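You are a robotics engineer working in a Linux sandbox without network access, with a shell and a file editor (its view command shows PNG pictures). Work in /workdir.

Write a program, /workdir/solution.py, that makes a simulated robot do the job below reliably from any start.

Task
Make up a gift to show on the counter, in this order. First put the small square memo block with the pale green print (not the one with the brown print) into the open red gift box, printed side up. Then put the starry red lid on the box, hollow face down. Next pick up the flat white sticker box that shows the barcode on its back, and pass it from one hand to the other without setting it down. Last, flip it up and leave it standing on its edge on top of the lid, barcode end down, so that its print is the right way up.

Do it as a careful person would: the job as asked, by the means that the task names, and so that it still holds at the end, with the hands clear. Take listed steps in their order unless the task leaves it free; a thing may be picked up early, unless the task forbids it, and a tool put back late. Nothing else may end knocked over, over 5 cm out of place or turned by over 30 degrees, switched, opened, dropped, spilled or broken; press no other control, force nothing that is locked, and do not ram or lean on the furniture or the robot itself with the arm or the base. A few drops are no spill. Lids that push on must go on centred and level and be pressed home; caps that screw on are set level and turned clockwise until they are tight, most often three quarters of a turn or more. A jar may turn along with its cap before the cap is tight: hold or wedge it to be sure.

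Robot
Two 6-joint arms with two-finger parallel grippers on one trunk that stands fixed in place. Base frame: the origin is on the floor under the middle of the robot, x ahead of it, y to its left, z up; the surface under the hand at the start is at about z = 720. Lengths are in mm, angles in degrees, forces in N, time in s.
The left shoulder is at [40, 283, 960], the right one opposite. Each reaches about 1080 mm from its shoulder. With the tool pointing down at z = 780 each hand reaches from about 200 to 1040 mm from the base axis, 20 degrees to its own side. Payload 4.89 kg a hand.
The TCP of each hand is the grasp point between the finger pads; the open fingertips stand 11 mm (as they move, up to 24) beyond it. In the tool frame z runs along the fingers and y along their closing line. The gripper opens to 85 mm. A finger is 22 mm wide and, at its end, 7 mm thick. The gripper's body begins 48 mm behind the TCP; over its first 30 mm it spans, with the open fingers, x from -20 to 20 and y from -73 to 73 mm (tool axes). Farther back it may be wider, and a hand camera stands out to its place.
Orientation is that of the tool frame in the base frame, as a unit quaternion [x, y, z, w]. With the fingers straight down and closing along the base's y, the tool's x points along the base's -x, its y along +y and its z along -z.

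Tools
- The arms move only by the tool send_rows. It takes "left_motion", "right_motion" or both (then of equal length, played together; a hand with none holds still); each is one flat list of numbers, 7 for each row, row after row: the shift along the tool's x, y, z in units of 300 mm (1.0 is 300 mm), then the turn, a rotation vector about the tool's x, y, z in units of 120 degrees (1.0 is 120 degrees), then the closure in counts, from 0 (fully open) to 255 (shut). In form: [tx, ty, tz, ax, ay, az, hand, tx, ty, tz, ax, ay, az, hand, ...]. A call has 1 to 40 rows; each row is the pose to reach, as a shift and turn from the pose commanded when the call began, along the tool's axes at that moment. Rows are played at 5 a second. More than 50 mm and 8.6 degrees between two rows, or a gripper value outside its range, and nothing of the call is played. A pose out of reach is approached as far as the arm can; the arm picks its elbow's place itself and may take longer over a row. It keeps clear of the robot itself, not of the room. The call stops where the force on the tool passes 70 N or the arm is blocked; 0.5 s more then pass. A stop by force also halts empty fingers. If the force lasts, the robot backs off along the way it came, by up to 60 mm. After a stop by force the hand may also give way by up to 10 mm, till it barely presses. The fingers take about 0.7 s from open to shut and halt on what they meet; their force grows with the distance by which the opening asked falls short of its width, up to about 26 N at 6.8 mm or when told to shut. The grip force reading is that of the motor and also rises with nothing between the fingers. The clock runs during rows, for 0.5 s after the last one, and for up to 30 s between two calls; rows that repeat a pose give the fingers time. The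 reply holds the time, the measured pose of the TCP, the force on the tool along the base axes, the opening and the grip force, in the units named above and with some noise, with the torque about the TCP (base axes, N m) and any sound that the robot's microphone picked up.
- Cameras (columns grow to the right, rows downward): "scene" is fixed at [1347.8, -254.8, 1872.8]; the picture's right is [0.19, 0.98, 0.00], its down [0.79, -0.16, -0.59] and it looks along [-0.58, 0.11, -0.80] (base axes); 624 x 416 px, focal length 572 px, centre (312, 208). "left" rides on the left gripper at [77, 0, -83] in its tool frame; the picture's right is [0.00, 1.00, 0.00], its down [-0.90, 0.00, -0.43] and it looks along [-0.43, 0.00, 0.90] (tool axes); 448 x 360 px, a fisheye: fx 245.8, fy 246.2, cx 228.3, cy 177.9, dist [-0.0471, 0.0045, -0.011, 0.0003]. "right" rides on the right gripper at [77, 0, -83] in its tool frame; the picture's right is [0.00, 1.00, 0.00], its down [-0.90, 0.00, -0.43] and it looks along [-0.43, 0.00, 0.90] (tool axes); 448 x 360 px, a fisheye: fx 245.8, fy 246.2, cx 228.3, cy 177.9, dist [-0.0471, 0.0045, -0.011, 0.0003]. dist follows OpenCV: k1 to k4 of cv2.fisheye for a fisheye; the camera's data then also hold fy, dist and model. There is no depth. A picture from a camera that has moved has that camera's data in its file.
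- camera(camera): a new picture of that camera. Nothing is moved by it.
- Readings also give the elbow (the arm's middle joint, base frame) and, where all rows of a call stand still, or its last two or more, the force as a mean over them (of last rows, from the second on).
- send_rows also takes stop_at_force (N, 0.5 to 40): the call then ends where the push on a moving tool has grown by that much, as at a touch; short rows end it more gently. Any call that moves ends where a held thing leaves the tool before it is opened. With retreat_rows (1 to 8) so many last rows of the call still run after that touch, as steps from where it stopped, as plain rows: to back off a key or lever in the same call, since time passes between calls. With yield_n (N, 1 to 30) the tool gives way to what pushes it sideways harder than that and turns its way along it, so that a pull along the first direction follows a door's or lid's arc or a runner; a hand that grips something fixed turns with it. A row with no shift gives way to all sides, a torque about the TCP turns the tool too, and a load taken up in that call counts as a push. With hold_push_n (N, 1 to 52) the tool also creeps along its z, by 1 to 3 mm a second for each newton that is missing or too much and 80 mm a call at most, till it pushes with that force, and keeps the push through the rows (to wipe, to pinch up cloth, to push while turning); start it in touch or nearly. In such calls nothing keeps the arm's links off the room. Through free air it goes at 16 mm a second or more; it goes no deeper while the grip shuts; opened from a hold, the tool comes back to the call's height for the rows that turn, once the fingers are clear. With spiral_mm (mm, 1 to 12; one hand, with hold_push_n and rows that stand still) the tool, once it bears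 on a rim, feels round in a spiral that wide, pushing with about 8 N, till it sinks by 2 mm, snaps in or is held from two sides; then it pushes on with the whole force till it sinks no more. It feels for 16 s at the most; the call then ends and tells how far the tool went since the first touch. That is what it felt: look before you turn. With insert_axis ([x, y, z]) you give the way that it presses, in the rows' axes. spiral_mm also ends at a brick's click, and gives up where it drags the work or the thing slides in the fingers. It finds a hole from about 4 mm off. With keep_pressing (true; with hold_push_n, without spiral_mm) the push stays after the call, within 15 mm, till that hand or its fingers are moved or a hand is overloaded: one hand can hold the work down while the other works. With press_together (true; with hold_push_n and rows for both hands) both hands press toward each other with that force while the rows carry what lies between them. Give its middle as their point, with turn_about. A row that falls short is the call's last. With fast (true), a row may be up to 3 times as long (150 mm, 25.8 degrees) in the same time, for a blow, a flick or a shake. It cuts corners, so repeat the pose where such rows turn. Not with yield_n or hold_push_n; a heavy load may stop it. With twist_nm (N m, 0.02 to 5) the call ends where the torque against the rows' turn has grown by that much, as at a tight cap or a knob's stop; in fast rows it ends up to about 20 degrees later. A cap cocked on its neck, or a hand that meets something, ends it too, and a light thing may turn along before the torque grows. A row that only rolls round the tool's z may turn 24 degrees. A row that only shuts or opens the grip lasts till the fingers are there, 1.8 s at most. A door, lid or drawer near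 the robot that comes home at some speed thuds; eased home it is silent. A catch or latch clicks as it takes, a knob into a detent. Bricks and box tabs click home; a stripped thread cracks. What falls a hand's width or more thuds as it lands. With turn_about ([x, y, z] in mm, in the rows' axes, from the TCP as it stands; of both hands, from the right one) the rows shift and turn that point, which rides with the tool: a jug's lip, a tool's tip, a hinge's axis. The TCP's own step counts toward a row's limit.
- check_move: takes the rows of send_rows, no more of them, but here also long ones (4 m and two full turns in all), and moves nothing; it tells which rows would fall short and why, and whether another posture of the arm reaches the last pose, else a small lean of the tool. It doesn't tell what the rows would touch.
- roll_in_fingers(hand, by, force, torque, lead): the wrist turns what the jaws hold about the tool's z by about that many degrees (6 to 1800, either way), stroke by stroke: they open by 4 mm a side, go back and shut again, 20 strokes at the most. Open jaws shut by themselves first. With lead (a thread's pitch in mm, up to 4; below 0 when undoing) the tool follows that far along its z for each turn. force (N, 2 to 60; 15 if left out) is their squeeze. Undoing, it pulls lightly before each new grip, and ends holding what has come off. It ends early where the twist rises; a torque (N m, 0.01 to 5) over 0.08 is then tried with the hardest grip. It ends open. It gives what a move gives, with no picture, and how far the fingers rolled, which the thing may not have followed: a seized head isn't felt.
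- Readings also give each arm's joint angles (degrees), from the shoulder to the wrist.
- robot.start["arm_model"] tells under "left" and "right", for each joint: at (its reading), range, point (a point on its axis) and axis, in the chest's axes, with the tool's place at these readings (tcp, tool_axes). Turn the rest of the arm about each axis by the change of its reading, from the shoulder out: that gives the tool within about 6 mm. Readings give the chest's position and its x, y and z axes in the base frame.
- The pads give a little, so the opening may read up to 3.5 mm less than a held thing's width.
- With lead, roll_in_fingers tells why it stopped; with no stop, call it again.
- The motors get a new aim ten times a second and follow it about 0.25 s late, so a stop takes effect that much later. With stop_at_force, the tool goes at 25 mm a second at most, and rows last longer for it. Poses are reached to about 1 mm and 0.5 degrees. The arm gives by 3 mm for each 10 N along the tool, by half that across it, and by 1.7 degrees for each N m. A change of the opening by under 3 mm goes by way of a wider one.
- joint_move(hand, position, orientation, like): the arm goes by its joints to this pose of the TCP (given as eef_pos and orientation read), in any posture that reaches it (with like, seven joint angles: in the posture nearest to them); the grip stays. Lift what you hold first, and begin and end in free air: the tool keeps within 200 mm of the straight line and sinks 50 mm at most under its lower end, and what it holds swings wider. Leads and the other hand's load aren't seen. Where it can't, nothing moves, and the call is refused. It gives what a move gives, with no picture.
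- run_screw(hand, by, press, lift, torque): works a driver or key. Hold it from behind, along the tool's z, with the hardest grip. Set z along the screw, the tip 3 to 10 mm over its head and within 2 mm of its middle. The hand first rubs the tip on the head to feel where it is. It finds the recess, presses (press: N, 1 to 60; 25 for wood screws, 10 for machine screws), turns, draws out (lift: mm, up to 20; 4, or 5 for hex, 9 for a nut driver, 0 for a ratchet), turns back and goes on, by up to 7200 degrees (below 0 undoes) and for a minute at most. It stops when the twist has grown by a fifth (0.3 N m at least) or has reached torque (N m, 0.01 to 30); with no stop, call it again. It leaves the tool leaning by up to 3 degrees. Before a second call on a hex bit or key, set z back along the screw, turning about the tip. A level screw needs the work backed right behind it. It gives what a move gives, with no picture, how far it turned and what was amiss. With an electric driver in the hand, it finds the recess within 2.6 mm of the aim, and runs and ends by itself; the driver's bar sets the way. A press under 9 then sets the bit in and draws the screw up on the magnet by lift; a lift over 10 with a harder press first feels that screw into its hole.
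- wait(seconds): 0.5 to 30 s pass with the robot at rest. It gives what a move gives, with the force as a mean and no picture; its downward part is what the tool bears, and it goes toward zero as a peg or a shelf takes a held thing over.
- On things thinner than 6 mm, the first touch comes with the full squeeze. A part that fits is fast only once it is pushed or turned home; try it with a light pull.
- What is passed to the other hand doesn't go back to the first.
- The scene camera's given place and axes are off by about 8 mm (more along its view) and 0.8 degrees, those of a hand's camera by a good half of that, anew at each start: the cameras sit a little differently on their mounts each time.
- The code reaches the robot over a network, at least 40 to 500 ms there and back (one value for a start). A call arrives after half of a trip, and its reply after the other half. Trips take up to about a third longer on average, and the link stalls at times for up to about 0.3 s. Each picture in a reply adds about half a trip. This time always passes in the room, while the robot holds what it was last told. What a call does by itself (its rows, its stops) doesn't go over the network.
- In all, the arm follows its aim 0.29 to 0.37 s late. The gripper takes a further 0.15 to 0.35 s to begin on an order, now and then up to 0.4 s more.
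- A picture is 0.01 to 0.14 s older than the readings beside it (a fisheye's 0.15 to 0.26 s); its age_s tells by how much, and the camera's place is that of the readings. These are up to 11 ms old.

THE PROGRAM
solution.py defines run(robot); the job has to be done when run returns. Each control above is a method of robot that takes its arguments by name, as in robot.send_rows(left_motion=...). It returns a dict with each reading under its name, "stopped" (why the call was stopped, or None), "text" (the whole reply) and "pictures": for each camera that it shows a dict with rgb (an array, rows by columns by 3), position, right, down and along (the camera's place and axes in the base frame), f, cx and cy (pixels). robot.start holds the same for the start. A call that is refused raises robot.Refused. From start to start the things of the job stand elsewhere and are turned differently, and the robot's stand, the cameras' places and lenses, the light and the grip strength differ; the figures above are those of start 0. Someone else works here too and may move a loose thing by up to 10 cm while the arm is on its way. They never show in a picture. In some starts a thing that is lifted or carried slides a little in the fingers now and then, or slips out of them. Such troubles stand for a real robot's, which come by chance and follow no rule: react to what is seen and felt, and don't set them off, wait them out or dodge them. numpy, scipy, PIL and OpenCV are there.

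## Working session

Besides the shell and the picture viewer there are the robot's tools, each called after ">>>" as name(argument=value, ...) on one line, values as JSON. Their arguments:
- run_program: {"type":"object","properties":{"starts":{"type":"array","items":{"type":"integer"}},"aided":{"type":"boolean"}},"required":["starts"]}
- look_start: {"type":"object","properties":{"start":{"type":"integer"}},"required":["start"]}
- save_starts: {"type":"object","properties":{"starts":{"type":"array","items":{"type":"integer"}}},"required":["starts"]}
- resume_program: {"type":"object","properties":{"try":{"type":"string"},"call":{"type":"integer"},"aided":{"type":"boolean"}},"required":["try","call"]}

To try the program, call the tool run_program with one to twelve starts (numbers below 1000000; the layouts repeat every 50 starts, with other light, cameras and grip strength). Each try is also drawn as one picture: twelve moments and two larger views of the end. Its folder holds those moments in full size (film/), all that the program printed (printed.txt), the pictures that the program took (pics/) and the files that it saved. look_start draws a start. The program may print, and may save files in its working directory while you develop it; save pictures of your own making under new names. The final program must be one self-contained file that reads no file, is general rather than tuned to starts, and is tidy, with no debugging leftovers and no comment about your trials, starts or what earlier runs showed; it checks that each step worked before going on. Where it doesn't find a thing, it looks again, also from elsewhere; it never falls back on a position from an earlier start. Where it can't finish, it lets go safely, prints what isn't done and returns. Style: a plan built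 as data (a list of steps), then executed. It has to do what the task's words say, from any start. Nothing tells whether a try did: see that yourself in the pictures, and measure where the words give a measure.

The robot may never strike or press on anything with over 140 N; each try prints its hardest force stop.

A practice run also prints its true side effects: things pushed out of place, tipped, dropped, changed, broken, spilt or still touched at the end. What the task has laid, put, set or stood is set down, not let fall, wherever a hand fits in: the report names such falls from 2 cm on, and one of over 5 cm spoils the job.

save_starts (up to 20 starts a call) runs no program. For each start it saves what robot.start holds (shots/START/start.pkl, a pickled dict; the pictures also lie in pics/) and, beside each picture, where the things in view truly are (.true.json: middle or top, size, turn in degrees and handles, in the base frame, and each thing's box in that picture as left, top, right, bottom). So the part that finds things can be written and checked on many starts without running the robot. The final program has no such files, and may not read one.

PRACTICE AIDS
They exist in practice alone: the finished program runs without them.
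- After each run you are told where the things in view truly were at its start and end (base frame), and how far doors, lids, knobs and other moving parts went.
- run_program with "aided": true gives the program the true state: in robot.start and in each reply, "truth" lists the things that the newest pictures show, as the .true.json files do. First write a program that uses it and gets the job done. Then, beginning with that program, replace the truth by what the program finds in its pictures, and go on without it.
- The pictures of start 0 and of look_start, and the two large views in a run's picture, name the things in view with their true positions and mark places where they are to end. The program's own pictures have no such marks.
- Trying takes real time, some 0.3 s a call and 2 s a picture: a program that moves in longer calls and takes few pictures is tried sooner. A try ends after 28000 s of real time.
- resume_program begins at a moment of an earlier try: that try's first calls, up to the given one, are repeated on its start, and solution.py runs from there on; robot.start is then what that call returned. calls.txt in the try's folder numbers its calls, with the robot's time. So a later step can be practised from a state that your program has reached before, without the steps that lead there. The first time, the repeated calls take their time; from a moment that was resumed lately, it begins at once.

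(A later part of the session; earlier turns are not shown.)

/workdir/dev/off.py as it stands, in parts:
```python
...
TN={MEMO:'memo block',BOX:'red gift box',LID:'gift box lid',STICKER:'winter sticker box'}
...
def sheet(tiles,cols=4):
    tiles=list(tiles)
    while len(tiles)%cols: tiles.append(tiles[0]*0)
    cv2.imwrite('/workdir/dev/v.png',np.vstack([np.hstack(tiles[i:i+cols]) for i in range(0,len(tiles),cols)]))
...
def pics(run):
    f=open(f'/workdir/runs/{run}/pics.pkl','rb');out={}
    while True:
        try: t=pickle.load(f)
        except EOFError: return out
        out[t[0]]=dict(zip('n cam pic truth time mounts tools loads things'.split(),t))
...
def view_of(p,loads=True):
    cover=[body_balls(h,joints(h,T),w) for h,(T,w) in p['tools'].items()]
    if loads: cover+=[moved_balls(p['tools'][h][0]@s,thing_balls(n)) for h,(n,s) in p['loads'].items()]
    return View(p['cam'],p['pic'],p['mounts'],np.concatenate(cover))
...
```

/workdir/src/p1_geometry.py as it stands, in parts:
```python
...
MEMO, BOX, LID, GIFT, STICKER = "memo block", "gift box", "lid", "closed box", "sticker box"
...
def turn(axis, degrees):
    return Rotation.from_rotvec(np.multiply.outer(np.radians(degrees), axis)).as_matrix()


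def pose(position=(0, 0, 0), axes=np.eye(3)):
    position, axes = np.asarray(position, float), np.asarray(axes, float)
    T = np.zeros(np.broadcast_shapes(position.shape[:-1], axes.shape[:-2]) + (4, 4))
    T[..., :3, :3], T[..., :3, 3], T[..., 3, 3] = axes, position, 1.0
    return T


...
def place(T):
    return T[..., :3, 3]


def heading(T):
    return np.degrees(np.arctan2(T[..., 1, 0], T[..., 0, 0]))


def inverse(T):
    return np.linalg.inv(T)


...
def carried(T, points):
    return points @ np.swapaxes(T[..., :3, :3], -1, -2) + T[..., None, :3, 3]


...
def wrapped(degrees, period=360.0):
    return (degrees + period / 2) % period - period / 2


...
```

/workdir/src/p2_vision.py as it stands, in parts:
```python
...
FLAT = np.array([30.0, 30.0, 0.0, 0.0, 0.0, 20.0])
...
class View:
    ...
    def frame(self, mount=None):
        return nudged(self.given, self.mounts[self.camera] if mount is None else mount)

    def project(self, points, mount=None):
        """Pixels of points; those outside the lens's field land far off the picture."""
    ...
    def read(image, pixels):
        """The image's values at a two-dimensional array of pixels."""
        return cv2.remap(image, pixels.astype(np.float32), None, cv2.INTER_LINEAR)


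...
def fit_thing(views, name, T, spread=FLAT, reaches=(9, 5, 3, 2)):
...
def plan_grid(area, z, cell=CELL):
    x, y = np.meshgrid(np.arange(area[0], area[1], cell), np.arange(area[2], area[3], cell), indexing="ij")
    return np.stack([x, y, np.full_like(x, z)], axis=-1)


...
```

View /workdir/dev/v.png

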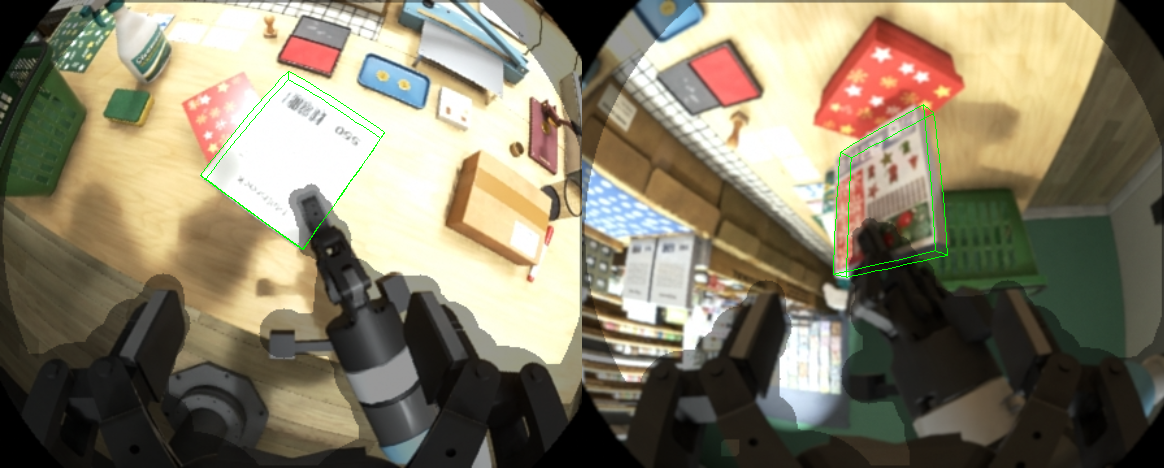

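```bash
cd /workdir; export OMP_NUM_THREADS=1 OPENBLAS_NUM_THREADS=1; cat > /tmp/a.py <<'E'
exec(open('/workdir/dev/off.py').read())
np.set_printoptions(suppress=True,linewidth=200,precision=1)
import os
first=True
for r in sorted(glob.glob('/workdir/runs/01[45]_*')):
    r=os.path.basename(r);P=pics(r);o=[]
    for n in sorted(P):
        p=P[n]
        if p['loads'] and list(p['loads'].values())[0][0]==STICKER and p['cam']!='scene':
            (h,(nm,s)),=p['loads'].items();E=p['tools'][h][0]@s
            t=[t for t in p['truth'] if 'sticker box' in t['name']]
            if not t: continue
            t=t[0]
            if first: print(t);first=False
            v=view_of(p,False);eye=carried(inverse(E),place(v.frame())[None])[0]
            o.append(f"{h[0]} d{carried(inverse(E),np.array([t['centre']]))[0]} t{t['tilt']} eye{eye.round()} g{place(inverse(s))[:2].round()}")
    print(r,o[0],'|',o[-1])
E
python /tmp/a.py; grep -h "^#16[2-5] " runs/015_start7/rows.txt | grep -o " w[0-9.]* g[0-9.]*" | tr -d '\n'; for r in 3 10 1; do echo; grep -E -o " w1[4-9][0-9.]* g[0-9.]*" runs/015_start$r/rows.txt | uniq | tr -d '\n' | cut -c1-300; done
```

```text
{'name': 'winter sticker box', 'centre': [801.0, -100.0, 930.0], 'size': [125.0, 18.0, 148.0], 'yaw': -150.0, 'tilt': 90, 'foot_top_z': [921.0, 940.0]}
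014_start0 r d[ 0.6  0.5 -0.2] t90 eye[ -17. -106.  311.] g[-43. -53.] | l d[ 0.4  1.9 -0.2] t0 eye[-143.  -17.  285.] g[-59.   1.]
014_start15 l d[0.1 0.2 0.1] t90 eye[ -9. 108. 302.] g[-59.  41.] | r d[ 0.6  0.8 -0.1] t0 eye[-144.   26. -280.] g[-59. -22.]
014_start2 r d[ 0.3  1.3 -0.5] t90 eye[-92. -48. 307.] g[-58. -42.] | l d[ 1.4 -0.1 -0.2] t0 eye[-148.   20. -284.] g[-57.   0.]
014_start3 r d[-0.8  0.4 -0.2] t90 eye[-103.  -37.  312.] g[-57. -42.] | l d[ 1.3  1.1 -0.4] t0 eye[-142.  -51. -271.] g[-58.   1.]
015_start1 r d[-0.3  0.2 -0.4] t90 eye[-97.  68. 301.] g[-45. -53.] | l d[ 0.2  0.2 -1.2] t0 eye[-151.   12. -291.] g[-59.   0.]
015_start10 r d[-1.4  1.5 -1. ] t90 eye[-89. -59. 309.] g[-42. -53.] | l d[ 2.9 -3.  -0.4] t5 eye[-142.  193. -207.] g[-59.  -0.]
015_start3 r d[-0.3  1.1 -0. ] t90 eye[-97. -45. 314.] g[-58. -42.] | l d[ 0.7  0.3 -0.5] t0 eye[-141.  -45. -271.] g[-59.   0.]
015_start4 r d[-1.3  1.  -0.7] t90 eye[ -16. -107.  316.] g[-46. -55.] | l d[-0.3  1.1 -1.6] t0 eye[-147.  -69. -272.] g[-59.   0.]
015_start5 r d[-0.4  0.6 -0.1] t90 eye[-100.  -38.  307.] g[-59. -41.] | l d[1.6 0.5 0.1] t0 eye[-148.   17. -290.] g[-58.  -0.]
015_start7 r d[-0.5  0.9 -0.4] t90 eye[-108.   40.  311.] g[-42. -54.] | l d[ 1.3  0.2 -0.3] t1 eye[-140.   32. -280.] g[-60.   1.]
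015_start8 r d[-0.8  0.8  0.2] t90 eye[-39. -98. 316.] g[-59. -43.] | l d[ 6.2  4.1 -0.7] t0 eye[-141.   25. -273.] g[-60.  -0.]
015_start9 r d[ 0.6  0.8 -0.7] t90 eye[-39. -95. 316.] g[-42. -54.] | l d[0.5 0.6 0. ] t0 eye[-144.  -15.  289.] g[-59.  -1.]
 w85.3 g0.0 w17.7 g10.4 w85.3 g0.2 w17.7 g11.1 w85.3 g0.0 w17.7 g11.0 w85.3 g0.1 w17.7 g10.5
 w17.4 g11.4 w17.4 g11.0 w17.4 g11.3 w17.4 g11.2 w17.4 g10.9 w17.4 g11.2 w17.4 g11.4 w17.4 g11.1 w17.4 g11.5 w17.4 g10.7 w17.4 g12.5 w17.4 g10.6 w18.1 g12.9 w17.5 g12.9 w17.5 g12.6 w17.5 g12.5 w17.5 g12.2 w17.5 g12.5 w17.5 g12.2 w17.5 g12.5 w17.5 g12.8

 w18.1 g8.2 w17.4 g8.3 w17.4 g8.8 w17.4 g8.9 w17.4 g8.8 w17.4 g9.3 w17.4 g8.4 w17.4 g8.6 w17.6 g8.9 w17.4 g8.2 w17.6 g8.4 w17.4 g9.1 w18.1 g9.0 w18.1 g9.5 w18.1 g7.9 w18.1 g9.3 w17.7 g8.7 w17.7 g8.6 w17.7 g9.1 w17.7 g8.6 w17.7 g8.8 w17.7 g9.4

 w17.8 g9.2 w17.8 g8.5 w17.8 g9.0 w17.8 g9.2 w17.8 g9.3 w17.8 g9.2 w17.8 g9.1 w17.5 g9.8 w17.6 g8.7 w17.5 g9.2 w17.6 g8.7 w17.5 g9.0 w17.6 g9.2 w17.6 g9.0 w17.6 g9.4 w17.6 g8.9 w17.6 g9.3 w17.6 g8.9 w17.6 g9.1 w17.6 g9.2 w17.6 g9.3
```

```bash
cd /workdir; export OMP_NUM_THREADS=1 OPENBLAS_NUM_THREADS=1; cat > dev/f1.py <<'E'
exec(open('/workdir/dev/off.py').read())
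np.set_printoptions(suppress=True,linewidth=200,precision=1)
import os
def multi(views,E,grip):
    fits=[]
    for a in (0,-10,10,-20,20):
        T=E@pose(grip)@pose(axes=turn(Z,a))@pose(-grip)
        f=fit_thing(views,STICKER,T,np.array([12.,12,0,0,0,8]),(12,6,3,2))
        fits.append(f)
    return max(fits,key=lambda f:f.support)
rng=np.random.default_rng(0)
for r in sorted(glob.glob('/workdir/runs/01[45]_*')):
    r=os.path.basename(r);P=pics(r)
    ns=[n for n in sorted(P) if P[n]['loads'] and list(P[n]['loads'].values())[0][0]==STICKER]
    p=P[ns[-1]];sc=[P[n] for n in ns if P[n]['cam']=='scene'][-1]
    (h,(nm,s)),=p['loads'].items();E=p['tools'][h][0]@s;c=np.array([t for t in p['truth'] if 'sticker box' in t['name']][0]['centre'])
    g=place(inverse(s))*[1,1,0];V=[view_of(p,False),view_of(sc,False)];o=[]
    for views in (V[:1],V):
        for fn in (lambda T:fit_thing(views,STICKER,T,FLAT,(20,12,6,3,2)),lambda T:multi(views,T,g)):
            res=[]
            for k in range(5):
                T=E@pose(g+rng.normal(0,6,3)*[1,1,0])@pose(axes=turn(Z,rng.uniform(-20,20)))@pose(-g);f=fn(T)
                res.append((np.linalg.norm(place(f.pose)-c),f.support))
            res=np.array(res);o.append(f"ok{(res[:,0]<5).sum()} e{np.median(res[:,0]):.1f} s{np.median(res[:,1]):.2f} bad{res[res[:,0]>=5,1].max(initial=0):.2f}")
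    print(r,' | '.join(o),flush=True)
E
python dev/f1.py
```

```text
014_start0 ok2 e13.3 s0.65 bad0.65 | ok5 e0.9 s0.86 bad0.00 | ok5 e1.1 s0.81 bad0.00 | ok5 e1.1 s0.81 bad0.00
014_start15 ok3 e0.3 s0.86 bad0.39 | ok5 e0.3 s0.87 bad0.00 | ok3 e0.4 s0.85 bad0.49 | ok5 e0.4 s0.86 bad0.00
014_start2 ok5 e2.3 s0.80 bad0.00 | ok5 e2.3 s0.81 bad0.00 | ok3 e4.0 s0.47 bad0.42 | ok5 e2.5 s0.73 bad0.00
014_start3 ok4 e2.5 s0.79 bad0.54 | ok5 e2.3 s0.82 bad0.00 | ok4 e1.7 s0.59 bad0.33 | ok5 e1.4 s0.60 bad0.00
015_start1 ok4 e1.5 s0.81 bad0.43 | ok5 e1.5 s0.81 bad0.00 | ok5 e1.6 s0.82 bad0.00 | ok5 e1.6 s0.83 bad0.00
015_start10 ok0 e11.8 s0.59 bad0.62 | ok1 e11.8 s0.63 bad0.63 | ok0 e11.8 s0.54 bad0.56 | ok5 e1.5 s0.76 bad0.00
015_start3 ok4 e1.4 s0.77 bad0.35 | ok5 e1.4 s0.77 bad0.00 | ok4 e1.4 s0.81 bad0.33 | ok5 e1.4 s0.81 bad0.00
015_start4 ok5 e2.0 s0.83 bad0.00 | ok5 e2.0 s0.84 bad0.00 | ok5 e2.0 s0.84 bad0.00 | ok5 e2.0 s0.84 bad0.00
015_start5 ok2 e9.4 s0.47 bad0.47 | ok5 e1.2 s0.89 bad0.00 | ok4 e1.2 s0.86 bad0.29 | ok5 e1.2 s0.86 bad0.00
015_start7 ok5 e0.6 s0.85 bad0.00 | ok5 e0.6 s0.85 bad0.00 | ok5 e0.7 s0.77 bad0.00 | ok5 e0.7 s0.77 bad0.00
015_start8 ok1 e7.0 s0.70 bad0.71 | ok3 e1.8 s0.83 bad0.73 | ok5 e1.7 s0.81 bad0.00 | ok5 e1.8 s0.81 bad0.00
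015_start9 ok5 e1.8 s1.00 bad0.00 | ok5 e1.8 s1.00 bad0.00 | ok5 e1.7 s1.00 bad0.00 | ok5 e1.7 s1.00 bad0.00
```

```bash
cd /workdir; export OMP_NUM_THREADS=1 OPENBLAS_NUM_THREADS=1; cat > dev/f2.py <<'E'
exec(open('/workdir/dev/off.py').read())
np.set_printoptions(suppress=True,linewidth=200,precision=1)
import os
for r in sorted(sum((glob.glob('/workdir/runs/'+a) for a in sys.argv[1:]),[])):
    r=os.path.basename(r);P=pics(r);o={}
    for n in sorted(P):
        p=P[n]
        if p['loads'] and p['truth']:
            h,(nm,s)=list(p['loads'].items())[0];E=p['tools'][h][0]@s
            ts=[t for t in p['truth'] if t['name']==TN[nm] and 'centre' in t]
            if not ts: continue
            t=min(ts,key=lambda t:np.linalg.norm(t['centre']-place(E)));b=[u for u in p['truth'] if u['name']==TN[BOX] and u['centre'][2]>740]
            k=nm[:3]+(h[0] if nm==STICKER else '')
            s_=f"{k} d{carried(inverse(E),np.array([t['centre']]))[0]} t{t['tilt']}/{np.degrees(np.arccos(abs(E[2,2]))):.0f} y{wrapped(t['yaw']-heading(E),90):.0f}"
            if nm==LID and b: s_+=f" vs box {np.subtract(t['centre'],b[0]['centre'])[:2]}"
            o.setdefault(k,s_)
    print(r,' | '.join(o.values()))
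E
python dev/f2.py '01[45]_*'
```

```text
Traceback (most recent call last):
  File "/workdir/dev/f2.py", line 12, in <module>
    t=min(ts,key=lambda t:np.linalg.norm(t['centre']-place(E)));b=[u for u in p['truth'] if u['name']==TN[BOX] and u['centre'][2]>740]
                                                                                                                   ~^^^^^^^^^^
KeyError: 'centre'
```

```bash
cd /workdir; export OMP_NUM_THREADS=1 OPENBLAS_NUM_THREADS=1; sed -i "s/and u\['centre'\]\[2\]>740/and 'centre' in u/" dev/f2.py; python dev/f2.py '01[45]_*' | sed 's/ | stil.*//; s/ | stir.*//'
```

```text
014_start0 mem d[-0.1  0.1  0.4] t0/0 y0 | lid d[-0.5  1.1  0.6] t1/0 y1 vs box [-2.  0.]
014_start15 mem d[ 2.8 -0.7  0.1] t0/0 y-0 | lid d[-0.1  0.1 -0.1] t0/0 y-0 vs box [-2. -1.]
014_start2 mem d[-0.4 -1.  -0.1] t1/1 y-0 | lid d[-0.4  0.1  0.2] t0/0 y-0 vs box [0. 0.]
014_start3 mem d[-1.8 -1.4  0.5] t0/0 y0 | lid d[-0.9  0.5 -0.1] t0/0 y-0 vs box [0. 1.]
015_start1 mem d[-0.2 -0.   0.3] t0/0 y0 | lid d[-0.6  0.3  0.9] t1/0 y0 vs box [0. 0.]
015_start10 mem d[0.4 1.4 0.2] t0/0 y-0 | lid d[0.1 0.2 0.2] t1/0 y0 vs box [1. 0.]
015_start3 mem d[-1.6 -1.5 -0.1] t0/0 y-0 | lid d[-1.9 -0.5  0.4] t1/0 y-0 vs box [-1.  0.]
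015_start4 mem d[-0.2 -1.  -5.4] t0/0 y0 | lid d[-0.3 -0.5  0.4] t0/0 y-0 vs box [0. 0.]
015_start5 mem d[ 0.  -0.1 -0.7] t0/0 y-0 | lid d[ 0.4 -0.3 -0.2] t0/0 y-1 vs box [-1. -1.]
015_start7 mem d[-0.7  0.6  0.4] t0/0 y0 | lid d[-0.1  0.2  1.5] t1/0 y-0 vs box [-1. -1.]
015_start8 mem d[-0.7 -1.7 -6.8] t4/0 y1 | lid d[-0.3  0.5  0.9] t1/0 y-0 vs box [0. 0.]
015_start9 mem d[-0.5  0.7  0.6] t0/0 y0 | lid d[-0.9 -0.6 -0.4] t0/0 y-0 vs box [1. 0.]
```

```bash
cd /workdir; export OMP_NUM_THREADS=1 OPENBLAS_NUM_THREADS=1; cat > /tmp/a.py <<'E'
exec(open('/workdir/dev/off.py').read())
T=[]
for r in ('014_start15','014_start2','015_start1','015_start5','015_start8','015_start9'):
    P=pics(r);ns=[n for n in sorted(P) if P[n]['loads'] and list(P[n]['loads'].values())[0][0]==STICKER];p=P[ns[-1]]
    (h,(nm,s)),=p['loads'].items();v=view_of(p,False);E=fit_thing([v],STICKER,p['tools'][h][0]@s).pose
    eye=carried(inverse(E),place(v.frame())[None])[0]
    g=plan_grid((-84,84,-72,72),np.copysign(9,eye[2]),.7);T.append(np.uint8(v.read(v.rgb,v.project(carried(E,g))))[...,::-1])
sheet(T,6)
E
python /tmp/a.py
```

```text
(no output)
```

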